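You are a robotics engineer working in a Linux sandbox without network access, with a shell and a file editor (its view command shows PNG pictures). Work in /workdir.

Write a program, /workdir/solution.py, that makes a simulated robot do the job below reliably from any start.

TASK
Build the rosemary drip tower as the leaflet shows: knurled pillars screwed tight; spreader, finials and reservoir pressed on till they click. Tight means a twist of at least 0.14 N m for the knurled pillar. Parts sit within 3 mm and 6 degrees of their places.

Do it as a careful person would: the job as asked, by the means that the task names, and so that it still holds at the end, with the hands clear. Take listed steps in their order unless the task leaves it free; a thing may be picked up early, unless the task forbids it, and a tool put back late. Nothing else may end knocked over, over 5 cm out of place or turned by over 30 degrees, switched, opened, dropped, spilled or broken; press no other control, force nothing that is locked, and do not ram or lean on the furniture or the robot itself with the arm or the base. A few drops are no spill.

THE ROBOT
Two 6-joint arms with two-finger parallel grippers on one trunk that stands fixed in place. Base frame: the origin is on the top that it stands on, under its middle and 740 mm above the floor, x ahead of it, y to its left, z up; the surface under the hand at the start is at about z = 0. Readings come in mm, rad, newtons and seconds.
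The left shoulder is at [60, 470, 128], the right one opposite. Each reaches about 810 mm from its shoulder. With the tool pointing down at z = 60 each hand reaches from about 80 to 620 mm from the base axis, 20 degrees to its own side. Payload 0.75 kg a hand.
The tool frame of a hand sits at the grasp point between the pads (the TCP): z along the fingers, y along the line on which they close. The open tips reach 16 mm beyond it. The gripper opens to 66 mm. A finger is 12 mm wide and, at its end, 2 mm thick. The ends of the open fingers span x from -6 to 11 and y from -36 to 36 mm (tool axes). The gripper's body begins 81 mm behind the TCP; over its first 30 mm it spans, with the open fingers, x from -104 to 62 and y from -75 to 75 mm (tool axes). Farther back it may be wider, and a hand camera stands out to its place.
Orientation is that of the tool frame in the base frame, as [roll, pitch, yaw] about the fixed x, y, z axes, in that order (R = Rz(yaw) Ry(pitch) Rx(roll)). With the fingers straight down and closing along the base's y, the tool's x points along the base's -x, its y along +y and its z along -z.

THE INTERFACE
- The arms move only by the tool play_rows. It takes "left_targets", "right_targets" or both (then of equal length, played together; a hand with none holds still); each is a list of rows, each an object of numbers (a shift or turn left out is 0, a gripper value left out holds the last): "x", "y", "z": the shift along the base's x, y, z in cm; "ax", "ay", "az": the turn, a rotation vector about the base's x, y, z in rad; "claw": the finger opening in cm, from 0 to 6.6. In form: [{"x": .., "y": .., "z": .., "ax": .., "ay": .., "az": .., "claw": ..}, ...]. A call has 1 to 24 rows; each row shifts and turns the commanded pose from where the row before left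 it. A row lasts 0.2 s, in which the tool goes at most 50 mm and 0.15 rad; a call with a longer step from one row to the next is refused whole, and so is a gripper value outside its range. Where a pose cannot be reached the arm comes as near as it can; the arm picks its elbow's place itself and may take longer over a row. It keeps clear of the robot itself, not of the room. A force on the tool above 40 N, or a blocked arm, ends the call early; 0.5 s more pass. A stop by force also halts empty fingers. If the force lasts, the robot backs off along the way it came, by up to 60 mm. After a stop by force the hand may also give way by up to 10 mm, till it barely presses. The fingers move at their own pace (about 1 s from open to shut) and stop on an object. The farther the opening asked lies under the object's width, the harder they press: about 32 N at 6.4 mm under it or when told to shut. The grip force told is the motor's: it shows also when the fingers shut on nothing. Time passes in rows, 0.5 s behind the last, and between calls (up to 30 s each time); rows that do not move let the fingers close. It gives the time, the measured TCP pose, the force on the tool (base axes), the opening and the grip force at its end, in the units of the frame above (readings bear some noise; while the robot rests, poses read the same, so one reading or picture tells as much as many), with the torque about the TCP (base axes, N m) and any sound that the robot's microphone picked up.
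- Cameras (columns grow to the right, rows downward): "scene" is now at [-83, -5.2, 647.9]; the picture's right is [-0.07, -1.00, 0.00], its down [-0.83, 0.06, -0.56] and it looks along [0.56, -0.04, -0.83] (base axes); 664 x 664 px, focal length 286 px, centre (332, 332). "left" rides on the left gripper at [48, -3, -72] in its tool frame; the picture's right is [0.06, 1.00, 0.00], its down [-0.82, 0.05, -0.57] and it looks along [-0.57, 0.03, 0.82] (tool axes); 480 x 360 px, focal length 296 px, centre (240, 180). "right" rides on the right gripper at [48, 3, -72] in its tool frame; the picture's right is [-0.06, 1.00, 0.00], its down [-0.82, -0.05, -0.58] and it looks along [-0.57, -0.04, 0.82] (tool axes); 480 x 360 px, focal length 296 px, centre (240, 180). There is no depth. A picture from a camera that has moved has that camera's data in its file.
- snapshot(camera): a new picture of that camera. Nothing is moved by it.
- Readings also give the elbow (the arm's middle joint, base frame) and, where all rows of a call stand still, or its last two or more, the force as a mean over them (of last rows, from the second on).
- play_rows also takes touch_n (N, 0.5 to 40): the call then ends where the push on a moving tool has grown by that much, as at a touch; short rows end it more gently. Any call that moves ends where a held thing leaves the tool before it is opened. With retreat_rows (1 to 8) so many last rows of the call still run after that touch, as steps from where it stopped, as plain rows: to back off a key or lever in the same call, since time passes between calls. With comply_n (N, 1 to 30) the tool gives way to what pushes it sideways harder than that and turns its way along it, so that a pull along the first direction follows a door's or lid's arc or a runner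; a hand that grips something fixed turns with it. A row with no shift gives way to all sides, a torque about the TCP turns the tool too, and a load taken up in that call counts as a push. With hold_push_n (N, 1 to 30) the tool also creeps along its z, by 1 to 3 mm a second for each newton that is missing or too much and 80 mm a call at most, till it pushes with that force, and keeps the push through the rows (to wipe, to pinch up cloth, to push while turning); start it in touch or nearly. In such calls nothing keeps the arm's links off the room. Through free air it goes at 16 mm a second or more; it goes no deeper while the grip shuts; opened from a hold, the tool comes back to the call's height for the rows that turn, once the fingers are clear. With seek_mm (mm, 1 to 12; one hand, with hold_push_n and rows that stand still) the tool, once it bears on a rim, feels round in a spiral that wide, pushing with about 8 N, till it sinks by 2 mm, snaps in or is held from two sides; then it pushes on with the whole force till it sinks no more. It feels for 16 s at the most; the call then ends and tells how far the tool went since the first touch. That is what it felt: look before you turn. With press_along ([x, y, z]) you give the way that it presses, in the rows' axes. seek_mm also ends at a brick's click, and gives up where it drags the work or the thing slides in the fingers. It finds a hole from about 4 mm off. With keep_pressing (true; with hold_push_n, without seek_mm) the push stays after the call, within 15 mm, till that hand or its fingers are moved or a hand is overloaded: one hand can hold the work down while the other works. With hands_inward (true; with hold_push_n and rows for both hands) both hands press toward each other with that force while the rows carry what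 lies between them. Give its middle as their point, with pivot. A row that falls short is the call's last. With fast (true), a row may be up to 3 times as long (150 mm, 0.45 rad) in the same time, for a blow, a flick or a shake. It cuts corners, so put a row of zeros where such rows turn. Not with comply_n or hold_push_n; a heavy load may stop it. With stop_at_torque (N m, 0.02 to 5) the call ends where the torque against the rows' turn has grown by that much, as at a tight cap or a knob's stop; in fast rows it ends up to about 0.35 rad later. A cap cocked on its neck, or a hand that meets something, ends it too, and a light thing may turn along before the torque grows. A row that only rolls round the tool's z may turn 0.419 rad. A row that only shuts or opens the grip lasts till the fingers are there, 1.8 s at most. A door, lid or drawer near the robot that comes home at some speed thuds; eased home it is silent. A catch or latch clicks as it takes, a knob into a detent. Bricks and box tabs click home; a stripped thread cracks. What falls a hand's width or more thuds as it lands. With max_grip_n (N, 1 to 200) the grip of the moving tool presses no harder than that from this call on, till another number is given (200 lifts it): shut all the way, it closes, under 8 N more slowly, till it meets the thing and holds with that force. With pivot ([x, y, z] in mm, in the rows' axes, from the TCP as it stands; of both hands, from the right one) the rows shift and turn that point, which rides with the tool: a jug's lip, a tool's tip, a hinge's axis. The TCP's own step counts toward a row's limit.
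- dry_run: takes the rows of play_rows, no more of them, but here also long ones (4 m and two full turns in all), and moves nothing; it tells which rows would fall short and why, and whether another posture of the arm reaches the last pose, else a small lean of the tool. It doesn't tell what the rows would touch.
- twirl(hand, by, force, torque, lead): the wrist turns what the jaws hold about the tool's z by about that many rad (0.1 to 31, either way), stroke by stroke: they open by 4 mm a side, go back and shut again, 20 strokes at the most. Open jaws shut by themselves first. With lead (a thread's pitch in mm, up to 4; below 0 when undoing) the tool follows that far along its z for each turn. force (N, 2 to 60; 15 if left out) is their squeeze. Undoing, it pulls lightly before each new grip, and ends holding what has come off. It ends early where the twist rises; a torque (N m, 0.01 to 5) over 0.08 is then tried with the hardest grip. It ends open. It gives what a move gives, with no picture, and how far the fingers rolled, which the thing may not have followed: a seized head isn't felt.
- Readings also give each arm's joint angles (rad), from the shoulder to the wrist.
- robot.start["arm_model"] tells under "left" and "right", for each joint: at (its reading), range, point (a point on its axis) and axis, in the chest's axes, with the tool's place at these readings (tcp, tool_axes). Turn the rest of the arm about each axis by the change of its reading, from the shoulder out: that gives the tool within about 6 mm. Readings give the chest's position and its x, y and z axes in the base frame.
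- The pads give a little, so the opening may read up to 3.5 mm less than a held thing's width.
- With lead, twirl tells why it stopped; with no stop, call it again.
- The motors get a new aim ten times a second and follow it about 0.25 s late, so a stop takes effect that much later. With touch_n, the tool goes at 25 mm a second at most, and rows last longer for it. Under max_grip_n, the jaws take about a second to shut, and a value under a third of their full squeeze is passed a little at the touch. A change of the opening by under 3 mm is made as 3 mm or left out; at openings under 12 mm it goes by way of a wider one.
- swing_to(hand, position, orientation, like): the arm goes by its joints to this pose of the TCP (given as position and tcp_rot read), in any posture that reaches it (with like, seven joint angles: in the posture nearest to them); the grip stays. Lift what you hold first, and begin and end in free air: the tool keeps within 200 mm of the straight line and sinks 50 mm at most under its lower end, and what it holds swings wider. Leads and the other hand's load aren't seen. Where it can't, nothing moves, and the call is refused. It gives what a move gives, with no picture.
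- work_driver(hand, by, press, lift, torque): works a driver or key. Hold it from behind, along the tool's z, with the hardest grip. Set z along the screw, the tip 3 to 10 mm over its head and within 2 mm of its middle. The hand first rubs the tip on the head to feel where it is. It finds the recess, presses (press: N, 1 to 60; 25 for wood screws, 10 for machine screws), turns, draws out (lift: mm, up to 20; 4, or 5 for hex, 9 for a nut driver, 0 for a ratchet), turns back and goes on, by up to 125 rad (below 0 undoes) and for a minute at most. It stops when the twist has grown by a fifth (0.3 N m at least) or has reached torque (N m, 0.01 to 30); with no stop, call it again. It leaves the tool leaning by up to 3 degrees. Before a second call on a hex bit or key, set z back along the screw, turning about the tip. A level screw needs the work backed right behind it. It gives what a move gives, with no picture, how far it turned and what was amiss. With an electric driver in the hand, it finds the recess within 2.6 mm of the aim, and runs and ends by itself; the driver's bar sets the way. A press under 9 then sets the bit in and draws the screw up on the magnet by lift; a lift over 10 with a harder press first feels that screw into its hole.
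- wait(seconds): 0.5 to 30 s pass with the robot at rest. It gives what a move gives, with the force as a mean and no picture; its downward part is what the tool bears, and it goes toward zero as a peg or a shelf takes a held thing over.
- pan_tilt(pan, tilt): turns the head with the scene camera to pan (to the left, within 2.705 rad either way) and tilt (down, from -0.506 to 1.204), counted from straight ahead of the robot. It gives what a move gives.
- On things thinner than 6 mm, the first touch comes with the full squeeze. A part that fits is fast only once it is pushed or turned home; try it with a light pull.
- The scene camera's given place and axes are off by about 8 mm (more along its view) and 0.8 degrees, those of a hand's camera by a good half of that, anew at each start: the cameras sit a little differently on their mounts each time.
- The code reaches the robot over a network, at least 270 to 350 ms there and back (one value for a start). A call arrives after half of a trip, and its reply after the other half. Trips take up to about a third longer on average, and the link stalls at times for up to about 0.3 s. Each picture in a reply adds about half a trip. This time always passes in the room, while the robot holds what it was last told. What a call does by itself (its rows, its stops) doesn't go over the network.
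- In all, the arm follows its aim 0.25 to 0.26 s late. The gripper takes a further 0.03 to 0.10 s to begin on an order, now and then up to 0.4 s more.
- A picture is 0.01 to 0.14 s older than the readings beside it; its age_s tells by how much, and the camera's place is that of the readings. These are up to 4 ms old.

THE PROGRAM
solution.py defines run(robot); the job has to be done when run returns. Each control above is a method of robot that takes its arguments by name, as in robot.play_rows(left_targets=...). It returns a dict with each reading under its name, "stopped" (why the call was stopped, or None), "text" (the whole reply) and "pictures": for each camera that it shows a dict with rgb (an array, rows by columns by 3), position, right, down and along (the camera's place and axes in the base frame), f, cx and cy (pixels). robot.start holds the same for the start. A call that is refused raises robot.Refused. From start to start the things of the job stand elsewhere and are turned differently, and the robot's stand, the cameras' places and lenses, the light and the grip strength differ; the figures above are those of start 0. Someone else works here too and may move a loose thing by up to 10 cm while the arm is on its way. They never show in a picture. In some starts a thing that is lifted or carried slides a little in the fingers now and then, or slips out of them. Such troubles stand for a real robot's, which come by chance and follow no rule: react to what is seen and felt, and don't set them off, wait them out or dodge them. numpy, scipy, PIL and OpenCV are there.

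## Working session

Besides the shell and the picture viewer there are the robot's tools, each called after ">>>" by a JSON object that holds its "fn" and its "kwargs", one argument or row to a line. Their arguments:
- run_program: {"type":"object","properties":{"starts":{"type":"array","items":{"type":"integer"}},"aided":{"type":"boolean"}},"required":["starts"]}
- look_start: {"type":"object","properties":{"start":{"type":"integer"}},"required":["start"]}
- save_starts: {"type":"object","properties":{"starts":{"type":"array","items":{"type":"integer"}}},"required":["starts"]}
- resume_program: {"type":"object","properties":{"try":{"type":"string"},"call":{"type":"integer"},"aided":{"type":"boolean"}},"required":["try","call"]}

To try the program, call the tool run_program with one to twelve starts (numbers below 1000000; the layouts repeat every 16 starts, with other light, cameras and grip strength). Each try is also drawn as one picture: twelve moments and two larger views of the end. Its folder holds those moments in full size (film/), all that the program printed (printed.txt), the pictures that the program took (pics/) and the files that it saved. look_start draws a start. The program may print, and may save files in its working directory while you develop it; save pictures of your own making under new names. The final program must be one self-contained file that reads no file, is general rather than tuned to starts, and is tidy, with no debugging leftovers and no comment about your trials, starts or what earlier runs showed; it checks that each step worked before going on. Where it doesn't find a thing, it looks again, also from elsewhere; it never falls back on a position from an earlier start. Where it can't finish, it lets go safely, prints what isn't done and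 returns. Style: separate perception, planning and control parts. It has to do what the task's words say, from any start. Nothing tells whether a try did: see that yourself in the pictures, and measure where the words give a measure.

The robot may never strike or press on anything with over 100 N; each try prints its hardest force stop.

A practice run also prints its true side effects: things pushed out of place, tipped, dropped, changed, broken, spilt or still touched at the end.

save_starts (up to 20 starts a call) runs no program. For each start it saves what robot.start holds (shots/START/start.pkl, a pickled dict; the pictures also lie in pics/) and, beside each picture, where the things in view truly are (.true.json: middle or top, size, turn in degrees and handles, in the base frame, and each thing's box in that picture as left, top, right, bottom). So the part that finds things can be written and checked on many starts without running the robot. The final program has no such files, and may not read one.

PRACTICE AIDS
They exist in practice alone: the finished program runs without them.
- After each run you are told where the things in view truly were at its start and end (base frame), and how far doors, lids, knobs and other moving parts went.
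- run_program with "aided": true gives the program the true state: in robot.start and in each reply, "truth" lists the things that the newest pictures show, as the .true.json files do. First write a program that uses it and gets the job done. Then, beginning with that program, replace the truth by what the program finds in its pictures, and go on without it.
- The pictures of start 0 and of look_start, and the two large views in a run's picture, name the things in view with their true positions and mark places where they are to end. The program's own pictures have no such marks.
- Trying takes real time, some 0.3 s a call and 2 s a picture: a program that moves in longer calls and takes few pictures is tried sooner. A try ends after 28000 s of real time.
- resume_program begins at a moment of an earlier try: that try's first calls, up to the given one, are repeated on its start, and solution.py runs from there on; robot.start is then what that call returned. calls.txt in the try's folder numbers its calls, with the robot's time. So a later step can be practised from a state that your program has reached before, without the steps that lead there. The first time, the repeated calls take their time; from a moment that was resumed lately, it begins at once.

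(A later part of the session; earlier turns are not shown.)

View /tmp/m.jpg

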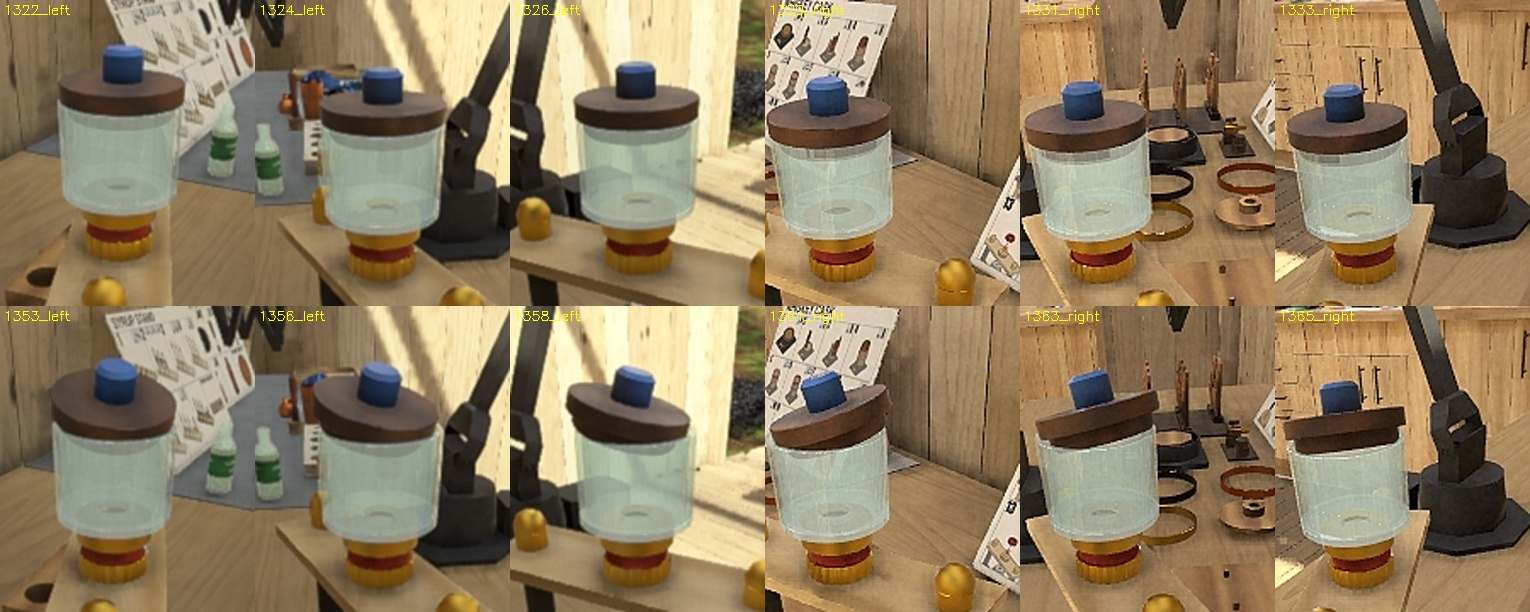

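```bash
cd /workdir && cat mk && cat dev/tail.py && ls dev/x*.py && cat dev/x5.py 2>/dev/null; cat dev/tr.py; grep -h -E "plumb|shift" runs/034_*/out.txt | cut -c1-170 | head -70; df -h /workdir | tail -1; KEEP=0 ./mk
```

```text
#!/bin/bash
# mk [resume-checkpoint] [stop-kind] : dev build
cd /workdir; { echo "import os; os.environ['OPENBLAS_NUM_THREADS']='1'"; cat src/*.py; echo "RESUME='${1:+/workdir/runs/$1.pkl}'; STOP='$2'; KEEP=${KEEP:-1}"; cat dev/tail.py $EXP; } > solution.py; python3 -c "import ast;ast.parse(open('solution.py').read())"

# ---- dev harness ----
import pickle, time, os, traceback, copy, types
np.set_printoptions(precision=1,suppress=True,linewidth=190)
NAMES={'tower base':'base','drip saucer':'saucer','herb chamber':'chamber','stem filter':'filter','rosemary basket':'basket','drip nozzle':'nozzle','sealing ring':'ring','reservoir lid':'lid','vent stopper':'stopper','spreader disc':'spreader'}
LOG=[]; LOOKS=[]
_print=print; OUT=open('out.txt','w')
def print(*a,**k): _print(*a,file=OUT,flush=True)
say=print
class Spy:
    def __init__(s,r): s.r=r; s.start=r.start; s.Refused=r.Refused; s.n=0
    def __getattr__(s,name):
        def call(**kw):
            o=getattr(s.r,name)(**kw); s.n+=1; s.last=o
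            LOG.append((s.n,name,kw,{k:v for k,v in o.items() if k not in('pictures','text') and not k.startswith(('chest','head')) and (k!='truth' or name=='snapshot')}))
            ex=[(k,v) for k,v in o.items() if v is not None and not k.startswith(('left_','right_','chest','head','clock','text','pictures','truth','left joints','right joints','arm_model','stopped in','taken','stops so'))]
            if ex: print('   !',s.n,str(ex)[:260],flush=True)
            return o
        return call
class Pk(pickle.Pickler):
    def persistent_id(s,o):
        if isinstance(o,Spy): return ('robot',)
        if isinstance(o,Shape): return ('shape',[k for k in SHAPES if SHAPES[k] is o][0])
        if isinstance(o,type) and globals().get(o.__name__) is o and o.__module__==Spy.__module__: return ('class',o.__name__)
class Un(pickle.Unpickler):
    def persistent_load(s,p): return s.robot if p[0]=='robot' else SHAPES[p[1]] if p[0]=='shape' else globals()[p[1]]
import io
def frozen(o):
    f=io.BytesIO(); Pk(f).dump(o); return f.getvalue()
_look,_track,_take=Sight.study,Sight.track,Sight.take
def take(s,camera):
    s.seen=[]; global BEFORE; BEFORE=frozen(s) if KEEP else None; p=_take(s,camera); p.n=s.robot.n; return p
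def track(s,picture,body,*a,**k):
    m=_track(s,picture,body,*a,**k); s.seen.append((s.world.bodies.index(body),m and (m.support,m.share,m.count))); return m
def look(s,pic,focus,*a,**k):
    before=BEFORE; n=s.robot.n; side=pic.holder.side
    r=_look(s,pic,focus,*a,**k); W=s.world; h=W.hands[side]; truth=s.robot.last.get('truth')
    LOOKS.append(dict(n=n,side=side,focus=W.bodies.index(focus),cam=h.pose@h.mount,mount=h.mount,tool=h.pose,opening=h.opening,wood=s.wood[side],bodies=[(b.kind,b.pose,b.lost) for b in W.bodies],seen=s.seen,truth=truth))
    if KEEP: os.makedirs('looks',exist_ok=True); open(f'looks/{n}.pkl','wb').write(before)
    m=dict(s.seen).get(W.bodies.index(focus)); txt=''
    e0=[W.all_of('base')[0].middle-t['centre'] for t in truth or [] if t['name']=='tower base']; s.e0=e0[0] if e0 else getattr(s,'e0',0)
    for b in [focus]:
        T=[t for t in truth or [] if NAMES.get(t['name'],t['name'])==b.kind]
        if T:
            t=min(T,key=lambda t:np.linalg.norm(b.middle-t['centre']))
            if np.linalg.norm(b.middle-t['centre'])<60 or len(W.all_of(b.kind))==1: txt+=f"err {b.middle-t['centre']-s.e0} tilt {tilt_of(b.pose)/DEG:.0f}/{t['tilt']} z {t['foot_top_z'][0]}"
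    print('    look',n,'%.2f/%.2f'%m[:2] if m else None,txt,' '.join('%s%d'%(W.bodies[i].kind[:3],100*m[0]) for i,m in s.seen[:-1] if m),flush=True)
    return r
Sight.study,Sight.track,Sight.take=look,track,take
_fit=Job.fit
def fit(s,step,number):
    if len(s.tower.get(step.kind,[]))>number: return
    if STOP and step.kind==STOP: raise SystemExit
    open(f'ck{s.robot.n}.pkl','wb').write(frozen(s)); print(f'== {step.kind} {number} call {s.robot.n} cpu {time.process_time():.0f}',flush=True)
    return _fit(s,step,number)
Job.fit=fit
_prep=Job.prepare
Job.prepare=lambda s: s.tower or _prep(s)
def run(robot):
    cv2.setNumThreads(1); spy=Spy(robot); LOG.append((0,'start',{},{k:v for k,v in robot.start.items() if k!='pictures'}))
    try:
        if RESUME:
            u=Un(open(RESUME,'rb')); u.robot=spy; job=u.load(); spy.n=int(RESUME.split('ck')[-1][:-4])
            job.at_work=Fitter(job.arms['left'],job.sight)
        else: job=Job(spy)
        globals().get('experiment',Job.do)(job)
    except SystemExit: pass
    except BaseException: print(traceback.format_exc()); _print(traceback.format_exc()[-300:])
    pickle.dump((LOG,LOOKS),open('log.pkl','wb')); _print('cpu',round(time.process_time()),'calls',spy.n,(' \n'+open('out.txt').read()).splitlines()[-1][:110])
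_do=Job.do
def do(s):
    _do(s); last={}
    for T in [o['truth'] for n,name,kw,o in LOG if o.get('truth')][-8:]+[s.robot.snapshot(camera='scene').get('truth') or []]:
        for t in T: last[t['name']]=t
    if 'tower base' in last:
        b=np.array(last['tower base']['centre']); l=open('out.txt').read().splitlines()[-1]
        print('END',' '.join('%s%s%s'%(k.split()[-1][:4],(np.array(t['centre'])-b)[:2].astype(int),'/%d'%t['tilt'] if t['tilt'] else '') for k,t in last.items() if np.hypot(*(np.array(t['centre'])-b)[:2])<20)); print(l)
Job.do=do
def true_offsets(parts):
    last={}
    for T in [o['truth'] for n,name,kw,o in LOG if o.get('truth')][-6:]:
        for t in T: last[NAMES.get(t['name'],t['name'])]=np.array(t['centre'])[:2]
    return ' '.join(p.kind[:4]+str((last[p.kind]-last['base']).astype(int)) for p in parts if p.kind in last and 'base' in last)
dev/x1.py
dev/x2.py
dev/x3.py
dev/x4.py
dev/x5.py
# forces shifts with the lid on
STACKS["stopper"]=(0.7,*STACKS["stopper"][1:])
# tr.py RUN a b name... : truth of things at snapshots
exec(open('/workdir/dev/lib.py').read())
LOG,_=runlog(sys.argv[1]); a,b=map(int,sys.argv[2:4]); last=None
for n,name,kw,o in LOG:
    if o.get('truth') and a<=n<=b:
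        s=' '.join('%s(%d,%d,%d)%d'%(NAMES.get(t['name'],t['name'])[:4],*t['centre'],t['tilt']) for t in o['truth'] if any(k in t['name'] for k in sys.argv[4:]))
        if s!=last: print(n,s)
        last=s
  plumb [ 0.5 -0.4  0.3 -0.1] truth bask[0 0]
  plumb [ 1.8 -1.8  1.4 -1.6] truth nozz[ 1 -2]
  shift [-1.6  1.7 -0. ] width 55.5 miss [ 0.  -1.2  2.3] across [0.9 0.5 0. ]
  shifted [0.2 0.3 0.1]
  plumb [ 0.3  0.4 -0.1  0.5] truth nozz[0 1]
  plumb [ 0.2 -0.7  0.5 -1.4  0.5 -1.6] truth lid[ 0 -1] stop[ 0 -2]
  shift [-0.4  1.2 -0. ] width 55.5 miss [1.1 0.  1.1] across [ 0.9  0.5 -0. ]
  shifted [-0.2 -0.2 -0.2]
  plumb [-1.   0.4 -0.8  0.1 -0.7 -0.4] truth lid[-1  0] stop[-1 -1]
  shift [ 0.8 -0.  -0. ] width 55.5 miss [-0.  -0.5  1.1] across [ 0.9  0.5 -0. ]
  shifted [-0.1  0.1  0.1]
  plumb [-1.3  0.2 -1.2 -0.2 -1.2 -0.6] truth lid[-1  0] stop[-2 -1]
  shift [ 1.2  0.2 -0. ] width 55.5 miss [0.5 0.1 0.9] across [ 0.9  0.5 -0. ]
  shifted [ 0.  -0.5 -0.2]
  plumb [-0.5 -0.4 -0.4 -0.9 -0.4 -1.1] truth lid[-1 -1] stop[-1 -1]
  shift [ 0.4  0.8 -0. ] width 55.5 miss [0.8 0.  0.5] across [ 0.9  0.5 -0. ]
  shifted [-0.   0.4 -0.9]
  plumb [-0.5  0.6 -0.4  0.2 -0.3  0. ] truth lid[-1  0] stop[-1  0]
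  plumb [ 1.7 -1.   2.1 -0.3] truth bask[ 2 -1]
  shift [-1.9  0.7 -0. ] width 34.7 miss [ 0.7 -0.7 -1.1] across [-0.9  0.5 -0. ]
  shifted [-0.3 -0.4 -0.5]
  plumb [ 0.2 -0.   0.2  0.1] truth bask[0 0]
  plumb [ 1.7 -1.3  1.5 -1.2] truth nozz[ 1 -1]
  shift [-1.6  1.3 -0. ] width 55.6 miss [-0.3  0.4  0.2] across [-0.9  0.5 -0. ]
  shifted [-0.1  0.2 -0.3]
  plumb [0.7 0.6 0.5 0.6] truth nozz[0 0]
  plumb [ 0.5 -0.6 -0.2 -0.4  0.  -0.3] truth lid[-1 -1] stop[ 0 -1]
  shift [-0.1  0.4 -0. ] width 55.2 miss [-0.1  0.5  1.3] across [-0.9  0.5 -0. ]
  shifted [ 0.1 -0.2 -0.2]
  plumb [ 0.6 -1.4  0.  -1.   0.3 -1.4] truth lid[ 0 -1] stop[ 0 -2]
  shift [-0.3  1.3 -0. ] width 55.4 miss [-0.5  0.2  0.7] across [-0.9  0.5 -0. ]
  shifted [ 0.2 -0.2 -0.3]
  plumb [ 0.9 -0.8  0.5 -0.5  0.7 -0.8] truth lid[ 0 -1] stop[ 0 -1]
  shift [-0.7  0.7 -0. ] width 55.4 miss [0.4 0.4 1.4] across [-0.9  0.5 -0. ]
  shifted [-0.2  0.1 -0.3]
  plumb [1.2 0.  0.9 0.2 1.3 0.3] truth lid[0 0] stop[1 0]
  shift [-1.2 -0.2 -0. ] width 55.4 miss [-0.5  0.4  1. ] across [-0.9  0.5 -0. ]
  shifted [-0.2 -0.1 -0.2]
  plumb [ 0.7 -0.7  0.3 -0.4  0.5 -0.2] truth lid[ 0 -1] stop[ 0 -1]
  plumb [-0.   0.3 -0.2  0.8] truth bask[-1  0]
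  plumb [-0.6  0.4 -0.8  0.6] truth nozz[-2  1]
  plumb [-0.2  0.9 -0.5  1.3 -0.6  1.5] truth lid[-2  1] stop[-2  1]
  shift [ 0.4 -1.2 -0. ] width 55.0 miss [-0.6 -0.6  2.4] across [0.7 0.7 0. ]
  shifted [0.4 0.1 0. ]
  plumb [ 0.7 -0.4  0.4 -0.   0.3  0.3] truth lid[-1 -1] stop[-1  0]
  shift [-0.4  0.  -0. ] width 55.0 miss [-0.1  0.4 -0.3] across [0.7 0.7 0. ]
  shifted [-0.5  0.3 -0.3]
  plumb [ 0.2 -0.1  0.3 -0.6  0.3 -0.3] truth lid[-1 -1] stop[-1 -1]
  shift [-0.3  0.3 -0. ] width 55.0 miss [ 0.6 -0.   0.3] across [0.7 0.7 0. ]
  shifted [ 0.1 -0.1 -0. ]
  plumb [ 1.  -0.4  1.1 -1.   1.1 -0.7] truth lid[ 0 -2] stop[ 0 -1]
  shift [-1.   0.7 -0. ] width 54.9 miss [-0.3  0.4 -2. ] across [0.7 0.7 0. ]
  shifted [-0.1  0.   0.3]
  plumb [-0.4  0.8 -0.4  0.3 -0.4  0.6] truth lid[-1  0] stop[-1  0]
  plumb [ 0.2 -0.9  0.8 -1.1] truth bask[ 1 -1]
  plumb [ 0.5 -0.1  0.3  0. ] truth nozz[ 0 -1]
  plumb [ 0.6 -0.7  0.4 -1.   0.4 -1.4] truth lid[ 0 -2] stop[ 0 -2]
  shift [-0.5  1.  -0. ] width 55.8 miss [0.3 1.7 1.8] across [-0.7  0.7 -0. ]
  shifted [-0.1  0.4 -0.3]
  plumb [ 1.4  0.8  1.4  0.3  1.3 -0. ] truth lid[1 0] stop[ 1 -1]
  shift [-1.4 -0.4 -0. ] width 55.8 miss [ 0.5  1.2 -0.4] across [0.9 0.5 0. ]
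  shifted [0.4 0.3 0.2]
  plumb [-0.1  0.9  0.   0.3 -0.   0.2] truth lid[-1  0] stop[-1 -1]
  shift [ 0.  -0.5 -0. ] width 55.8 miss [ 0.5  0.3 -1. ] across [0.9 0.5 0. ]
  shifted [ 0.2  0.4 -0.7]
  plumb [-0.2  0.5  0.   0.2 -0.   0. ] truth lid[-1  0] stop[-1 -1]
  plumb [ 0.2 -1.   0.5 -1.3] truth bask[ 0 -1]
  plumb [-0.4 -0.2 -0.4 -0.5] truth nozz[-1 -1]
  plumb [-0.4 -0.5 -0.3 -0.9 -0.2 -1.3] truth lid[-1 -1] stop[-1 -1]
  shift [ 0.3  0.9 -0. ] width 55.2 miss [ 0.5 -0.7  1.2] across [ 0.7  0.7 -0. ]
/dev/vda        252G   17G   65G  21% /
```

>>> {"fn": "run_program", "kwargs": {
  "starts": [58,60],
  "aided": true
}}

```text
start 58: the program ran to its end; ended at 2017 s after 1381 calls; force stops 0; side effects: none; picture: runs/037_start58/film.png
truly, at the start (base frame, mm): tower base middle [227.0, -2.0, 17.0], turned -68.0 degrees; drip saucer middle [90.0, -139.0, 7.0], turned 176.0 degrees; beaker middle [298.0, -195.0, 26.0], turned -170.0 degrees; plain pillar middle [420.0, 155.0, 58.0], turned -90.0 degrees; plain pillar middle [345.0, 155.0, 58.0], turned -90.0 degrees; dark shelf middle [384.0, 20.0, 16.0], turned -88.0 degrees; pale shelf middle [460.0, 23.0, 16.0], turned -88.0 degrees; herb chamber middle [291.0, -476.0, 31.0], turned 141.0 degrees; stem filter middle [193.0, -326.0, 35.0], turned 163.0 degrees; rosemary basket middle [159.0, 204.0, 19.0], turned -39.0 degrees; drip nozzle middle [406.0, -254.0, 46.0], turned -84.0 degrees; sealing ring middle [513.0, 287.0, 4.0], turned 41.0 degrees; reservoir lid middle [551.0, -433.0, 8.0], turned 17.0 degrees; vent stopper middle [411.0, -314.0, 41.0], turned -84.0 degrees; knurled pillar middle [420.0, 295.0, 63.0], turned -90.0 degrees; finial middle [279.0, 265.0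, 19.0], turned 8.0 degrees
truly, at the end (base frame, mm): tower base middle [227.0, -2.0, 17.0], turned -68.0 degrees; drip saucer middle [226.0, -4.0, 27.0], turned 174.0 degrees; beaker middle [226.0, -4.0, 51.0], turned -140.0 degrees; plain pillar middle [202.0, 61.0, 166.0], turned -120.0 degrees; plain pillar middle [252.0, -66.0, 166.0], turned -105.0 degrees; dark shelf middle [226.0, -3.0, 112.0], turned -68.0 degrees; pale shelf middle [226.0, -2.0, 202.0], turned -68.0 degrees; herb chamber middle [226.0, -3.0, 115.0], turned -112.0 degrees; stem filter middle [226.0, -4.0, 132.0], turned -170.0 degrees; rosemary basket middle [227.0, -3.0, 139.0], turned -64.0 degrees; drip nozzle middle [226.0, -3.0, 212.0], turned -39.0 degrees; sealing ring middle [226.0, -3.0, 220.0], turned -4.0 degrees; reservoir lid middle [227.0, -3.0, 280.0], turned 104.0 degrees; vent stopper middle [227.0, -3.0, 288.0], turned -22.0 degrees; knurled pillar middle [252.0, -66.0, 75.0], turned -147.0 degrees; finial middle [202.0, 61.0, 217.0], turned -22.0 degrees
cpu 65 calls 1381 The tower is built.

start 60: the program ran to its end; ended at 2255 s after 1410 calls; force stops 1, the hardest at 40 N; side effects: none; picture: runs/037_start60/film.png
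truly, at the start (base frame, mm): tower base middle [211.0, -20.0, 17.0], turned 167.0 degrees; drip saucer middle [325.0, -292.0, 7.0], turned 38.0 degrees; beaker middle [157.0, -165.0, 26.0], turned 124.0 degrees; plain pillar middle [420.0, 105.0, 58.0], turned -90.0 degrees; plain pillar middle [345.0, 105.0, 58.0], turned -90.0 degrees; dark shelf middle [371.0, -51.0, 16.0], turned -91.0 degrees; pale shelf middle [447.0, -52.0, 16.0], turned -91.0 degrees; herb chamber middle [366.0, -396.0, 31.0], turned -122.0 degrees; stem filter middle [170.0, -247.0, 35.0], turned -12.0 degrees; rosemary basket middle [140.0, 240.0, 19.0], turned 66.0 degrees; drip nozzle middle [455.0, -315.0, 46.0], turned -90.0 degrees; sealing ring middle [183.0, 323.0, 4.0], turned 90.0 degrees; reservoir lid middle [639.0, -341.0, 8.0], turned 40.0 degrees; vent stopper middle [455.0, -375.0, 41.0], turned -90.0 degrees; knurled pillar middle [420.0, 245.0, 63.0], turned -90.0 degrees; finial middle [420.0, 59.0, 11.0], turned 0.0 degrees
truly, at the end (base frame, mm): tower base middle [211.0, -19.0, 17.0], turned 167.0 degrees; drip saucer middle [210.0, -19.0, 27.0], turned 83.0 degrees; beaker middle [209.0, -19.0, 51.0], turned 125.0 degrees; plain pillar middle [144.0, -4.0, 166.0], turned -135.0 degrees; plain pillar middle [277.0, -35.0, 166.0], turned -89.0 degrees; dark shelf middle [210.0, -19.0, 112.0], turned 167.0 degrees; pale shelf middle [210.0, -19.0, 202.0], turned 167.0 degrees; herb chamber middle [210.0, -19.0, 115.0], turned -148.0 degrees; stem filter middle [210.0, -19.0, 132.0], turned -6.0 degrees; rosemary basket middle [210.0, -18.0, 139.0], turned 53.0 degrees; drip nozzle middle [210.0, -20.0, 212.0], turned -44.0 degrees; sealing ring middle [210.0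, -20.0, 220.0], turned -39.0 degrees; reservoir lid middle [210.0, -20.0, 280.0], turned 73.0 degrees; vent stopper middle [209.0, -20.0, 288.0], turned -30.0 degrees; knurled pillar middle [277.0, -35.0, 75.0], turned -135.0 degrees; finial middle [277.0, -35.0, 217.0], turned -8.0 degrees
cpu 72 calls 1410 The tower is built.
```

```bash
cd /workdir; for s in 58 60; do grep -h -E "plumb|shift|== (lid|stopper|reserv)|END|lean|Trying" runs/037_start$s/out.txt | cut -c1-190; done; grep -n -i -E "finger|HAND_|ANCHOR|PINCH" src/*.py | head -50; sed -n 1,110p src/h_plan.py
```

```text
  plumb [-1.1 -3.6 -0.5 -3.6] truth bask[-1 -4]
  shift [ 0.8  3.6 -0. ] width 35.3 miss [-0.7  1.   0.6] across [-0.5  0.9  0. ]
  shifted [ 0.2 -0.2 -0.7]
  plumb [-0.9 -2.6 -1.  -2.2] truth bask[-1 -2]
  shift [ 0.9  2.4 -0. ] width 35.5 miss [-0.7 -1.2  2.4] across [1.  0.3 0. ]
  shifted [0.3 0.3 0.3]
  plumb [ 0.3 -2.2  0.1 -1.9] truth bask[ 0 -2]
  shift [-0.2  2.  -0. ] width 33.8 miss [ 1.6 -0.3  2. ] across [0.9 0.5 0. ]
  shifted [ 0.4 -0.4  0.5]
  plumb [-0.6 -1.3 -0.2 -0.6] truth bask[ 0 -1]
== reservoir 0 call 1066 cpu 52
  plumb [-0.1 -1.8 -0.2 -1.7] truth nozz[ 0 -2]
  shift [ 0.2  1.7 -0. ] width 55.3 miss [ 0.3  0.9 -1. ] across [ 1.  0. -0.]
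  shifted [ 0.2  0.5 -0.7]
  plumb [-0.3  0.3 -0.5  0.1] truth nozz[-1  0]
== lid 0 call 1175 cpu 57
== stopper 0 call 1214 cpu 58
  lean 3 0.84 [-0.4  0.1] [ 0.3  0.2 -0.5] [0]
  lean 3 0.83 [0.3 0.1] [ 0.2  0.2 -0.6] [0]
  plumb [-0.5 -1.9 -0.2 -2.  -0.1 -2.5] truth lid[ 0 -2] stop[ 0 -3]
  shift [ 0.3  2.1 -0. ] width 55.3 miss [0.3 0.2 0.6] across [ 1.  0. -0.]
  shifted [-0.2 -0.3  0.4]
  plumb [-0.5 -0.7 -0.3 -0.8 -0.  -1.1] truth lid[ 0 -1] stop[ 0 -1]
END base[0 0] sauc[-1 -2] beak[-1 -2] shel[-1 -1] shel[-1  0] cham[-1 -1] filt[-1 -2] bask[ 0 -1] nozz[-1 -1] ring[-1 -1] lid[ 0 -1] stop[ 0 -1]
  plumb [-1.3  2.2 -0.9  2.1] truth bask[-1  2]
  shift [ 1.1 -2.2 -0. ] width 35.1 miss [-0.2 -0.1  0.3] across [0.5 0.9 0. ]
  shifted [0.2 0.3 0.5]
  plumb [-0.3  0.1 -0.4  1.1] truth bask[-1  1]
== reservoir 0 call 1025 cpu 54
  plumb [-1.3  0.5 -1.3  0.6] truth nozz[-2  0]
  shift [ 1.3 -0.6 -0. ] width 55.7 miss [ 1.4 -1.1 -0.9] across [-1.  0.  0.]
  shifted [ 0.1 -0.4 -0.8]
  plumb [-1.8 -0.5 -1.8 -0.3] truth nozz[-2 -1]
  shift [ 1.8  0.4 -0. ] width 55.7 miss [ 1.  -0.3 -0.1] across [-1. -0.  0.]
  shifted [ 0.2 -0.2 -0.4]
  plumb [-2.  -0.5 -2.  -0.5] truth nozz[-2 -1]
  shift [ 2.   0.5 -0. ] width 55.7 miss [ 2.2 -0.7  0.4] across [-1.  0.  0.]
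  shifted [ 0.1 -0.1  0.7]
  plumb [-1.8  0.2 -1.8  0.2] truth nozz[-2  0]
  shift [ 1.8 -0.2 -0. ] width 55.7 miss [0.8 0.1 0.4] across [-1. -0.  0.]
  shifted [ 0.3 -0.3 -0.8]
  plumb [-1.8 -0.2 -1.9 -0.2] truth nozz[-2 -1]
== lid 0 call 1226 cpu 64
== stopper 0 call 1261 cpu 65
  lean 3 0.8 [ 0.3 -0.8] [ 0.3  1.1 -0.7] [0]
  lean 3 0.79 [-0.4 -1.6] [ 0.3  1.2 -0.7] [0]
  plumb [-2.2 -0.4 -3.2 -0.1 -3.6 -0. ] truth lid[-3  0] stop[-4  0]
  shift [ 3.   0.2 -0. ] width 55.7 miss [ 1.8 -0.9 -0. ] across [-1. -0.  0.]
  shifted [ 0.1 -0.3 -0.9]
  plumb [-0.6 -0.8 -1.3 -0.7 -1.6 -0.5] truth lid[-1 -1] stop[-2 -1]
END base[0 0] sauc[-1  0] beak[-2  0] shel[-1  0] shel[-1  0] cham[-1  0] filt[-1  0] bask[-1  1] nozz[-1 -1] ring[-1 -1] lid[-1 -1] stop[-2 -1]
src/b_kit.py:115:# Where a part can be held: its width there, the place along it, and the height that the fingertips reach down to.
src/b_kit.py:126:# The holds and slants (degrees) with which the fingers keep clear of a fitted part's neighbours.
src/b_kit.py:130:# Where a part can be pressed from above: the fingers' opening, the height at which their tips come to rest,
src/c_arm.py:12:FINGERS_DOWN = np.diag([-1.0, 1, -1])
src/c_arm.py:70:def hand_axes(heading, slant=0.0):
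src/c_arm.py:71:    """Fingers down and the camera looking toward the heading, then the fingers slanted that way."""
src/c_arm.py:72:    return rot_z(heading) @ rot_y(-slant) @ FINGERS_DOWN
src/d_picture.py:5:# The outline of a finger as the hand's camera sees it, in the tool frame, y counted from the pad.
src/d_picture.py:6:FINGER_OUTLINE = np.array([(-11.8, 2.77, -13.2), (-1.6, 0, 16), (8.3, 0, 16), (8.3, 1.6, 16), (12.1, 10.3, -3.2)])
src/d_picture.py:7:FINGER_COVER = np.array([(-28, 7.2, -60), *FINGER_OUTLINE, (14, 19, -11), (14, 150, -11), (-28, 150, -60)])
src/d_picture.py:36:def finger_points(outline, opening):
src/d_picture.py:215:def match_fingers(picture, tool, opening):
src/d_picture.py:216:    """The tool's pose as the picture of its fingers shows it."""
src/d_picture.py:219:        for sign, corners in zip((-1, 1), finger_points(FINGER_OUTLINE, opening)):
src/e_world.py:140:    def hand_over(self, body, carrier):
src/e_world.py:150:        self.hand_over(body, hand)
src/f_find.py:31:    """The pixels that show neither the fingers nor a known thing in its own paint."""
src/g_sight.py:51:            self.note_fingers(picture, picture.holder)
src/g_sight.py:55:    def note_fingers(self, picture, hand):
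src/g_sight.py:56:        """The first pictures of the open fingers tell how the camera sits on the hand."""
src/g_sight.py:59:        if len(mounts) < 9 and (match := match_fingers(picture, forward(hand.side, hand.q), hand.opening)):
src/g_sight.py:63:        for finger in finger_points(FINGER_COVER, hand.opening):
src/g_sight.py:64:            picture.cover(finger)
src/h_plan.py:6:PINCH, FINGERTIPS = np.array([3.3, 0, 11]), 16.0
src/h_plan.py:8:# A finger's cross sections: z, least and greatest x, inner and outer y.
src/h_plan.py:9:FINGER_SECTIONS = np.array([(-72, -22, 22, 7, 27), (-56, -27, 27, 7, 27), (-30, -19, 20, 4, 23),
src/h_plan.py:26:def hand_balls(opening):
src/h_plan.py:29:        low, high, inner, outer = (np.interp(z, FINGER_SECTIONS[:, 0], column) for column in FINGER_SECTIONS.T[1:])
src/h_plan.py:50:    return pose((300, SHOULDER[side][1], 280), FINGERS_DOWN)
src/h_plan.py:57:        self.hand, self.balls = hand, hand_balls(round(opening))
src/h_plan.py:152:# The angles, in degrees, between the fingers and a part's axis that are tried; more for a part that has toppled.
src/h_plan.py:158:    """The tool's pose in the frame of the part that it holds, and how wide the fingers open around it."""
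src/h_plan.py:166:    """The tool's pose, in a part's frame, in which the fingertips reach down to the given height."""
src/h_plan.py:167:    return pose((along, 0, lowest + 5 * (abs(np.sin(slant)) + abs(np.cos(slant)))), hand_axes(0, slant)) @ pose(-PINCH)
src/h_plan.py:171:    """Where room is short, the fingers can open with less to spare and stay back a little, at a cost."""
src/h_plan.py:180:def pinches_only(kind, grip):
src/h_plan.py:182:    balls = hand_balls(round(grip.width))
src/h_plan.py:193:        found += [grip for grip in extra if pinches_only(kind, grip)]
src/h_plan.py:264:    for R in (np.eye(3), FINGERS_DOWN @ body.local[:3, :3]):
src/h_plan.py:317:        q = hand.readings_for(pose(apply(pillar.pose, UP * (HOLDS[pillar.kind][0][2] + FINGERTIPS)), FINGERS_DOWN))
src/h_plan.py:338:    """The hand that best sets its fingertips on a part, and its pose then in the part's frame."""
src/h_plan.py:342:        tips = pose(UP * height, hand_axes(0, degrees * DEG)) @ pose((-across, 0, -FINGERTIPS))
src/h_plan.py:354:    return pose(place, hand_axes(INWARD[side] * (inward + turn), slant))
src/h_plan.py:369:    axes = hand_axes(bearing(side, point) + INWARD[side] * inward, slant)
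src/i_control.py:73:    def await_fingers(self):
src/i_control.py:81:        """Tells whether the fingers shut on a thing of that width. Tips that drag on the table are eased off it."""
src/i_control.py:83:        self.await_fingers()
src/i_control.py:86:            self.await_fingers()
src/i_control.py:94:        """Stops pushing, opens the fingers and draws them back."""
src/i_control.py:96:            self.world.hand_over(self.load, None)
# ======================================================================================
# Planning: free room, routes and grips
# ======================================================================================

# The point between the pads, in the tool frame, that a held part's axis passes through.
PINCH, FINGERTIPS = np.array([3.3, 0, 11]), 16.0
CAMERA, GAZE = np.array([48.0, 0, -72]), np.array([-0.574, 0, 0.818])
# A finger's cross sections: z, least and greatest x, inner and outer y.
FINGER_SECTIONS = np.array([(-72, -22, 22, 7, 27), (-56, -27, 27, 7, 27), (-30, -19, 20, 4, 23),
                            (-5, -9, 12.5, 1, 12), (16, -1.6, 8.3, 0, 2)])
# Balls (x, y, z, radius) around the gripper's rail, camera, bracket and motor.
GRIPPER_BALLS = np.array([*[(x, y, -90, 21) for x in (-6, 6) for y in range(-60, 61, 20)], (50, 0, -75, 20),
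                          (36, 0, -100, 24), (-50, 0, -118, 28), (-80, -6, -115, 28), (-80, 6, -115, 28),
                          (-70, 0, -142, 28), *[(0, 0, z, 38) for z in (-125, -160, -200)]], float)
BULKIER = {"leaflet": Shape(Slab("paper", (-5, -218, 0), (160, 218, 305))),
           "pole": Shape(rod("grey", 58, 0, 80), rod("grey", 42, 80, 660))}
WALL_BEHIND_LEAFLET = 175
AMPLE, ROUTE_MARGIN, STAND_OFF = 40.0, 22.0, 55.0


class Mishap(Exception):
    """Something cannot be done as things stand, or went otherwise than planned."""


@functools.cache
def hand_balls(opening):
    balls = []
    for z in (16, 13, 9, 4, -2, -9, -17, -26, -36, -47, -59):
        low, high, inner, outer = (np.interp(z, FINGER_SECTIONS[:, 0], column) for column in FINGER_SECTIONS.T[1:])
        section = [(0, inner), (0.5, inner), (1, inner), (0.25, outer), (0.75, outer)]
        balls += [(low + share * (high - low), sign * (y + opening / 2), z, (16 - z) / 16)
                  for share, y in section for sign in (-1, 1)]
    return np.vstack([balls, GRIPPER_BALLS])


@functools.cache
def part_balls(kind):
    shape = SHAPES[kind]
    axes = [np.linspace(low + 3, high - 3, int((high - low) / 11) + 2) for low, high in zip(shape.low, shape.high)]
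    grid = np.array(list(itertools.product(*axes)))
    distance = shape.distance(grid)
    return np.c_[grid, 0 * distance + 5][abs(distance + 2) < 6]


def forearm_points(frames):
    return frames[..., 2, None, :3, 3] + np.linspace(0, FOREARM, 7)[:, None] * frames[..., 2, None, :3, 2]


def rest_pose(side):
    return pose((300, SHOULDER[side][1], 280), FINGERS_DOWN)


class Room:
    """Tells how near a hand, with what it carries, comes to the things around it while the other arm rests."""

    def __init__(self, world, hand, opening, load=None, but=()):
        self.hand, self.balls = hand, hand_balls(round(opening))
        if load:
            extra = part_balls(load.kind)
            self.balls = np.vstack([self.balls, np.c_[apply(load.local, extra[:, :3]), extra[:, 3]]])
        self.things = [(BULKIER.get(body.kind, body.shape), inverse(body.pose))
                       for body in world.present() if body is not load and body not in but]
        self.wall = min([body.pose[0, 3] + WALL_BEHIND_LEAFLET for body in world.all_of("leaflet")], default=np.inf)
        other, = set(SIDES) - {hand.side}
        frames = link_frames(other, joints_for(other, rest_pose(other)))
        self.other_arm = np.vstack([forearm_points(frames), apply(frames[-1], [-30 * UP, -110 * UP])])

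    def gaps(self, postures):
        """A row for each posture: the gaps to the table, to the wall, to the other arm and to each thing."""
        frames = self.hand.frames_at(postures)
        tools = frames[:, -1] @ self.hand.flange
        points = self.balls[:, :3] @ np.swapaxes(tools[:, :3, :3], 1, 2) + tools[:, None, :3, 3]
        points = np.concatenate([points, forearm_points(frames)], 1)
        radii = np.broadcast_to(np.r_[self.balls[:, 3], [40] * 7], points.shape[:2])
        bulky = radii[0] > 20
        apart = np.linalg.norm(points[:, bulky, None] - self.other_arm, axis=-1).min(2) - radii[:, bulky] - 90
        columns = [(points[..., 2] - radii).min(1), (self.wall - points[..., 0] - radii).min(1), apart.min(1)]
        for shape, back in self.things:
            local = apply(back, points)
            near = np.all(abs(local - shape.middle) < shape.high - shape.middle + AMPLE + radii[..., None], -1)
            gap = np.full(near.shape, AMPLE)
            if near.any():
                gap[near] = shape.distance(local[near]) - radii[near]
            columns.append(gap.min(1))
        return np.minimum(np.transpose(columns), AMPLE)


def sweep(side, a, b):
    """Roughly how far the hand's farthest point goes between two postures."""
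    step = difference(forward(side, a), forward(side, b))
    return np.linalg.norm(step[:3]) + 110 * max(np.linalg.norm(step[3:]), abs(a - b).max())


def detours(side, q, top):
    """Postures above the given one, and above it but drawn in toward the shoulder."""
    T = forward(side, q)
    inward = unit((SHOULDER[side] - T[:3, 3]) * LEVEL)
    heights = {max(height, T[2, 3]) for height in (top, 130, 190, 260, 340, 400)}
    poses = np.array([shifted(T, inward * draw + UP * (height - T[2, 3])) for height in heights for draw in (0, 90, 220)])
    return np.clip(joints_for(side, poses), JOINT_LOW + 0.1, JOINT_HIGH - 0.05)


def plan_route(room, start, goal):
    """Postures that lead to the goal with a margin to all things, which may narrow toward both ends."""
    side, ends = room.hand.side, np.array([start, goal])
    places, end_gaps = forward(side, ends)[:, :3, 3], room.gaps(ends)
    nodes = [np.vstack([q, detours(side, q, places[:, 2].max())]) for q in ends]

    @functools.cache
    def shortfall(*leg):
```

```bash
cd /workdir && grep -h "verify" runs/03[457]_*/out.txt | tr ' ' '\n' | grep -E "^(lid|sto|res)" | tr '\n' ' '; echo; sed -n 1,60p src/e_world.py; sed -n 95,211p src/e_world.py; sed -n 196,272p src/h_plan.py; cat dev/ed.py
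```

```text
res68 lid69 sto61 res73 lid64 sto55 res77 lid62 sto61 res76 lid66 sto60 res82 lid69 sto67 res69 lid58 sto58 res72 lid64 sto59 res72 lid61 sto56 res70 lid61 sto59 res77 lid67 sto62 res81 lid63 sto63 res80 lid67 sto63 
# ======================================================================================
# Perception: one Kalman filter for the arms' errors and the places of all things
# ======================================================================================


def lever(R, arm):
    """Turns a nudge in the axes R into the nudge, in base axes, of a point that lies an arm's length off."""
    M = np.zeros((6, 6))
    M[:3, :3] = M[3:, 3:] = R
    M[:3, 3:] = cross(R.T, arm).T
    return M


def covariance(flat, height, tilt, turn):
    return np.diag([flat, flat, height, tilt, tilt, turn]) ** 2


class Hand:
    """Where a hand and its camera truly are for given joint readings.

    Its errors are the joints' offsets, their play (which lasts only near one posture),
    a nudge of the arm's stand and a nudge of the flange.
    """

    PLAY = np.array([0.5, 0.5, 0.7, 1.3, 1.6, 2.5]) / 1000
    DOUBT = np.r_[0.013, 0.008, 0.01, 0.04, 0.035, 0.04, PLAY, 5, 3, 3, [0.005] * 3, [0.7] * 3, [0.006] * 3]

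    def __init__(self, side, first):
        self.side, self.slots = side, slice(first, first + 24)
        self.q, self.opening, self.mount = np.zeros(6), FULLY_OPEN, np.eye(4)
        self.errors = np.zeros((4, 6))
        self.correct(np.zeros(24))

    def correct(self, step):
        self.errors += step.reshape(4, 6)
        self.bends = self.errors[0] + self.errors[1]
        self.stand = nudged(pose(SHOULDER[self.side]), self.errors[2]) @ pose(-SHOULDER[self.side])
        self.flange = nudged(np.eye(4), self.errors[3])
        self.pose = self.pose_at(self.q)

    def frames_at(self, q):
        return self.stand @ link_frames(self.side, q + self.bends)

    def pose_at(self, q):
        return self.frames_at(q)[..., -1, :, :] @ self.flange

    def readings_for(self, T):
        return joints_for(self.side, inverse(self.stand) @ T @ inverse(self.flange)) - self.bends

    def motion(self, about):
        moves = jacobian(self.frames_at(self.q), about)
        return np.c_[moves, moves, lever(np.eye(3), about - SHOULDER[self.side]),
                     lever(self.pose[:3, :3], about - self.pose[:3, 3])]


class Body:
    """A thing whose pose is kept relative to what carries it: the table (None), another body or a hand."""

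    def __init__(self, kind, local, first):
        self.kind, self.local, self.carrier = kind, local, None
        self.bodies = []
        self.spread = np.diag(np.tile(Hand.DOUBT, 2) ** 2)

    def add(self, kind, T, spread):
        self.bodies.append(Body(kind, T, len(self.spread)))
        self.spread = np.pad(self.spread, (0, 6))
        self.spread[-6:, -6:] = spread
        return self.bodies[-1]

    def present(self):
        return [body for body in self.bodies if not body.root.lost and body.kind != "head"]

    def all_of(self, kind):
        return [body for body in self.bodies if body.kind == kind]

    def put(self, body, T, spread, carrier=None):
        """Forgets all that was known of a body's pose, and sets it anew."""
        body.carrier = carrier
        body.lost = body.doubtful = body.inspected = body.sought = False
        body.local = inverse(body.frame) @ T
        self.spread[body.slots] = self.spread[:, body.slots] = 0
        self.loosen(body, spread)

    def motion(self, thing, about):
        """How a point that rides with a body or a hand moves with each entry of the state."""
        M = np.zeros((6, len(self.spread)))
        while thing:
            M[:, thing.slots] = thing.motion(about)
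            thing = getattr(thing, "carrier", None)
        return M

    def relative_motion(self, body, other):
        about = body.pose[:3, 3]
        return self.motion(body, about) - self.motion(other, about)

    def doubt(self, body, other=None):
        M = self.relative_motion(body, other)
        return M @ self.spread @ M.T

    def loosen(self, body, spread, frame=None):
        """Allows for a chance nudge of the body, about the origin and in the axes of the frame."""
        frame = pose(body.pose[:3, 3]) if frame is None else frame
        M = np.linalg.solve(body.motion(frame[:3, 3]), lever(frame[:3, :3], np.zeros(3)))
        self.spread[body.slots, body.slots] += M @ spread @ M.T

    def hand_over(self, body, carrier):
        T, M = body.pose, self.relative_motion(body, carrier)
        body.carrier = carrier
        body.local = inverse(body.frame) @ T
        M = lever(body.frame[:3, :3].T, np.zeros(3)) @ M
        self.spread[body.slots] = M @ self.spread
        self.spread[:, body.slots] = self.spread @ M.T

    def grasp(self, body, hand):
        """The shutting pads centre a part between them and turn it square to them."""
        self.hand_over(body, hand)
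        self.loosen(body, np.diag([0.7, 5, 0.7, 0.1, 0.03, 0.1]) ** 2, hand.pose)
        ends = [(0, 0, -30), (0, 0, 30)] + [(60, 0, 0)] * (not body.shape.round)
        self.confine(body, hand, apply(body.pose, body.shape.middle + ends), hand.pose[:3, 1], hand.pose[:3, 3], 0.5)

    def confine(self, body, other, points, normal, origin, doubt):
        """Takes in that some points of a body lie in a plane that rides with the other thing."""
        M = np.array([normal @ (self.motion(body, point) - self.motion(other, point))[:3] for point in points])
        self.learn(M, np.eye(len(M)) / doubt ** 2, (origin - points) @ normal / doubt ** 2)

    def surfaces(self, kind, point):
        """The heights of the flat tops at that point on which a loose part could lie."""
        slabs = [(body.shape.solids[0], body.pose) for body in self.present()
                 if body.kind in ("board", "rack", "base", "dark shelf", "pale shelf") and body.kind != kind]
        tops = [T[2, 3] + slab.high[2] for slab, T in slabs
                if slab.distance(apply(inverse(T), point) * LEVEL + UP * 4) < 0]
        return np.array(tops or [0.0])

    def floors(self, kind, point):
        """The heights at which a loose part may stand at that point, in a holder or not."""
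        return np.r_[HOLDER_HEIGHTS.get(kind, np.inf), self.surfaces(kind, point)]

    def move_hand(self, hand, q):
        kept = np.exp(-np.linalg.norm(q - hand.q) / 0.6)
        play = np.arange(6, 12) + hand.slots.start
        hand.q = q
        hand.errors[1] *= kept
        hand.correct(np.zeros(24))
        self.spread[play] *= kept
        self.spread[:, play] *= kept
        self.spread[play, play] += (1 - kept ** 2) * Hand.PLAY ** 2

    def learn(self, M, information, pull):
        """Takes in the evidence that information @ M @ (change of state) = pull."""
        gain = self.spread @ M.T @ np.linalg.inv(np.eye(len(M)) + information @ M @ self.spread @ M.T)
        step = gain @ pull
        self.spread -= gain @ information @ M @ self.spread
        self.spread = (self.spread + self.spread.T) / 2
        for thing in [*self.hands.values(), *self.bodies]:
            thing.correct(step[thing.slots])

    def learn_match(self, body, hand, match):
        """No match counts for more than the shapes' own accuracy allows."""
        M = lever(np.eye(3), body.pose[:3, 3] - body.middle)
        share = 0.3 / body.shape.reach
        farther = np.r_[body.middle - (hand.pose @ hand.mount)[:3, 3], 0, 0, 0] * share
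        misfit = covariance(0.2, 0.2, share, share) + np.outer(farther, farther)
        damping = np.linalg.inv(np.eye(6) + match.information @ M @ misfit @ M.T)
        pull = match.pull + match.information @ difference(match.pose, body.pose)
        self.learn(self.relative_motion(body, hand), damping @ match.information, damping @ pull)

    def screens(self, picture, middle, reach, but=None):
        """The shapes and poses of the bodies that may hide a part of a ball from the camera."""
        sight, found = middle - picture.eye, []
        for body in self.present():
            offset = body.middle - picture.eye
            share = np.clip(offset @ sight / (sight @ sight), 0, 1)
            if body is not but and np.linalg.norm(offset - share * sight) < body.shape.reach + share * reach:
                found.append((body.shape, body.pose))
        return found


    return sorted(found, key=lambda grip: grip.cost)


@dataclass
class Carry:
    """A hand, its grip, and the tool's poses where it takes a part and where it sets it down."""
    hand: Hand
    grip: Grip
    pick: np.ndarray
    place: np.ndarray
    cost: float


PICK_LIFT, TOPPLED = 35.0, 30 * DEG


def plan_carry(world, body, start, seat, lift, shunned=()):
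    """The best way to take a part from the start to the seat in one hand, or None. Shunned picks are left out."""
    best, limit = None, np.inf
    for grip, hand in itertools.product(grips(body.kind, tilt_of(start) > TOPPLED), world.hands.values()):
        if grip.cost >= limit:
            break
        room = Room(world, hand, grip.opening, but=[body])
        picks = start @ spins(body.kind) @ grip.tool
        picks = picks[[not any(side == hand.side and np.linalg.norm(difference(T, bad) * np.repeat([0.01, 1], 3)) < 0.3
                               for side, bad in shunned) for T in picks]]
        pick_cost, pick = best_stop(room, picks, PICK_LIFT) if len(picks) else (np.inf, None)
        if grip.cost + pick_cost < limit:
            place_cost, place = best_stop(room, seat @ spins(body.kind) @ grip.tool, lift, 35)
            if grip.cost + pick_cost + place_cost < limit:
                limit = grip.cost + pick_cost + place_cost
                best = Carry(hand, grip, pick, place, limit)
    return best


def free_spots(world, body):
    """A few places on the table, spread out in front of the robot, where a part has room to stand."""
    spots = np.array(list(itertools.product(range(100, 480, 20), range(-400, 401, 20), [0.0])))
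    room = np.min([BULKIER.get(other.kind, other.shape).distance(apply(inverse(other.pose), spots + 5 * UP))
                   for other in world.present() if other is not body], 0) - body.shape.radius
    chosen = []
    for k in np.argsort(abs(spots[:, 1]) / 12 - np.minimum(room, 45)):
        if room[k] > 8 and all(flat_distance(spots[k], spot) > 110 for spot in chosen):
            chosen.append(spots[k])
    return chosen[:6]


def laid_at(spot, body, R):
    """The pose in which a part that is turned that way touches the table at the spot."""
    lowest = min((solid.corners @ R[2]).min() for solid in body.shape.solids)
    return pose(spot - R @ body.shape.middle * LEVEL - UP * lowest, R)


def plan_stopover(world, body, seat, shunned):
    """A carry to a free spot from which the part can be taken on to its seat, or None."""
    ways = [rot_z(a * DEG) for a in ((0,) if body.shape.round else (0, 90))]
    lying = body.pose[:3, :3] if tilt_of(body.pose) < np.pi - TOPPLED else rot_y(np.pi / 2)
    ways += [rot_z(a * DEG) @ lying for a in range(0, 360, 60) if tilt_of(body.pose) > TOPPLED]
    for R, spot in itertools.product(ways, free_spots(world, body)):
        stop = laid_at(spot, body, R)
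        carry = plan_carry(world, body, body.pose, stop, PICK_LIFT, shunned)
        if carry and plan_carry(world, body, stop, seat.pose, seat.clearing):
            return carry


def plan_set_down(world, hand, body):
    """A pose in which a hand can leave its part on the table: standing if that can be done, else lying."""
    room, spots = Room(world, hand, min(hand.opening + 18, FULLY_OPEN), but=[body]), free_spots(world, body)
    for R in (np.eye(3), FINGERS_DOWN @ body.local[:3, :3]):
        stops = np.array([laid_at(spot, body, rot_z(a * DEG) @ R) for spot in spots for a in range(0, 360, 30)])
        for rise in (0, 4, 10):
            cost, tool = best_stop(room, pose(UP * rise) @ stops @ inverse(body.local), PICK_LIFT)
            if cost < np.inf:
                return tool
    raise Mishap(f"there is no place to set the {body.kind} down")


def sub(f,a,b):
    f=f'/workdir/src/{f}.py' if '/' not in f else f
    s=open(f).read(); assert s.count(a)==1,(f,a,s.count(a)); open(f,'w').write(s.replace(a,b))
def between(f,a,b,new):
    """replaces from the start of a up to the start of b (None = end)"""
    f=f'/workdir/src/{f}.py' if '/' not in f else f
    s=open(f).read(); assert s.count(a)==1,(f,a,s.count(a)); i=s.index(a); j=s.index(b,i+1) if b else len(s); open(f,'w').write(s[:i]+new+s[j:])
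```

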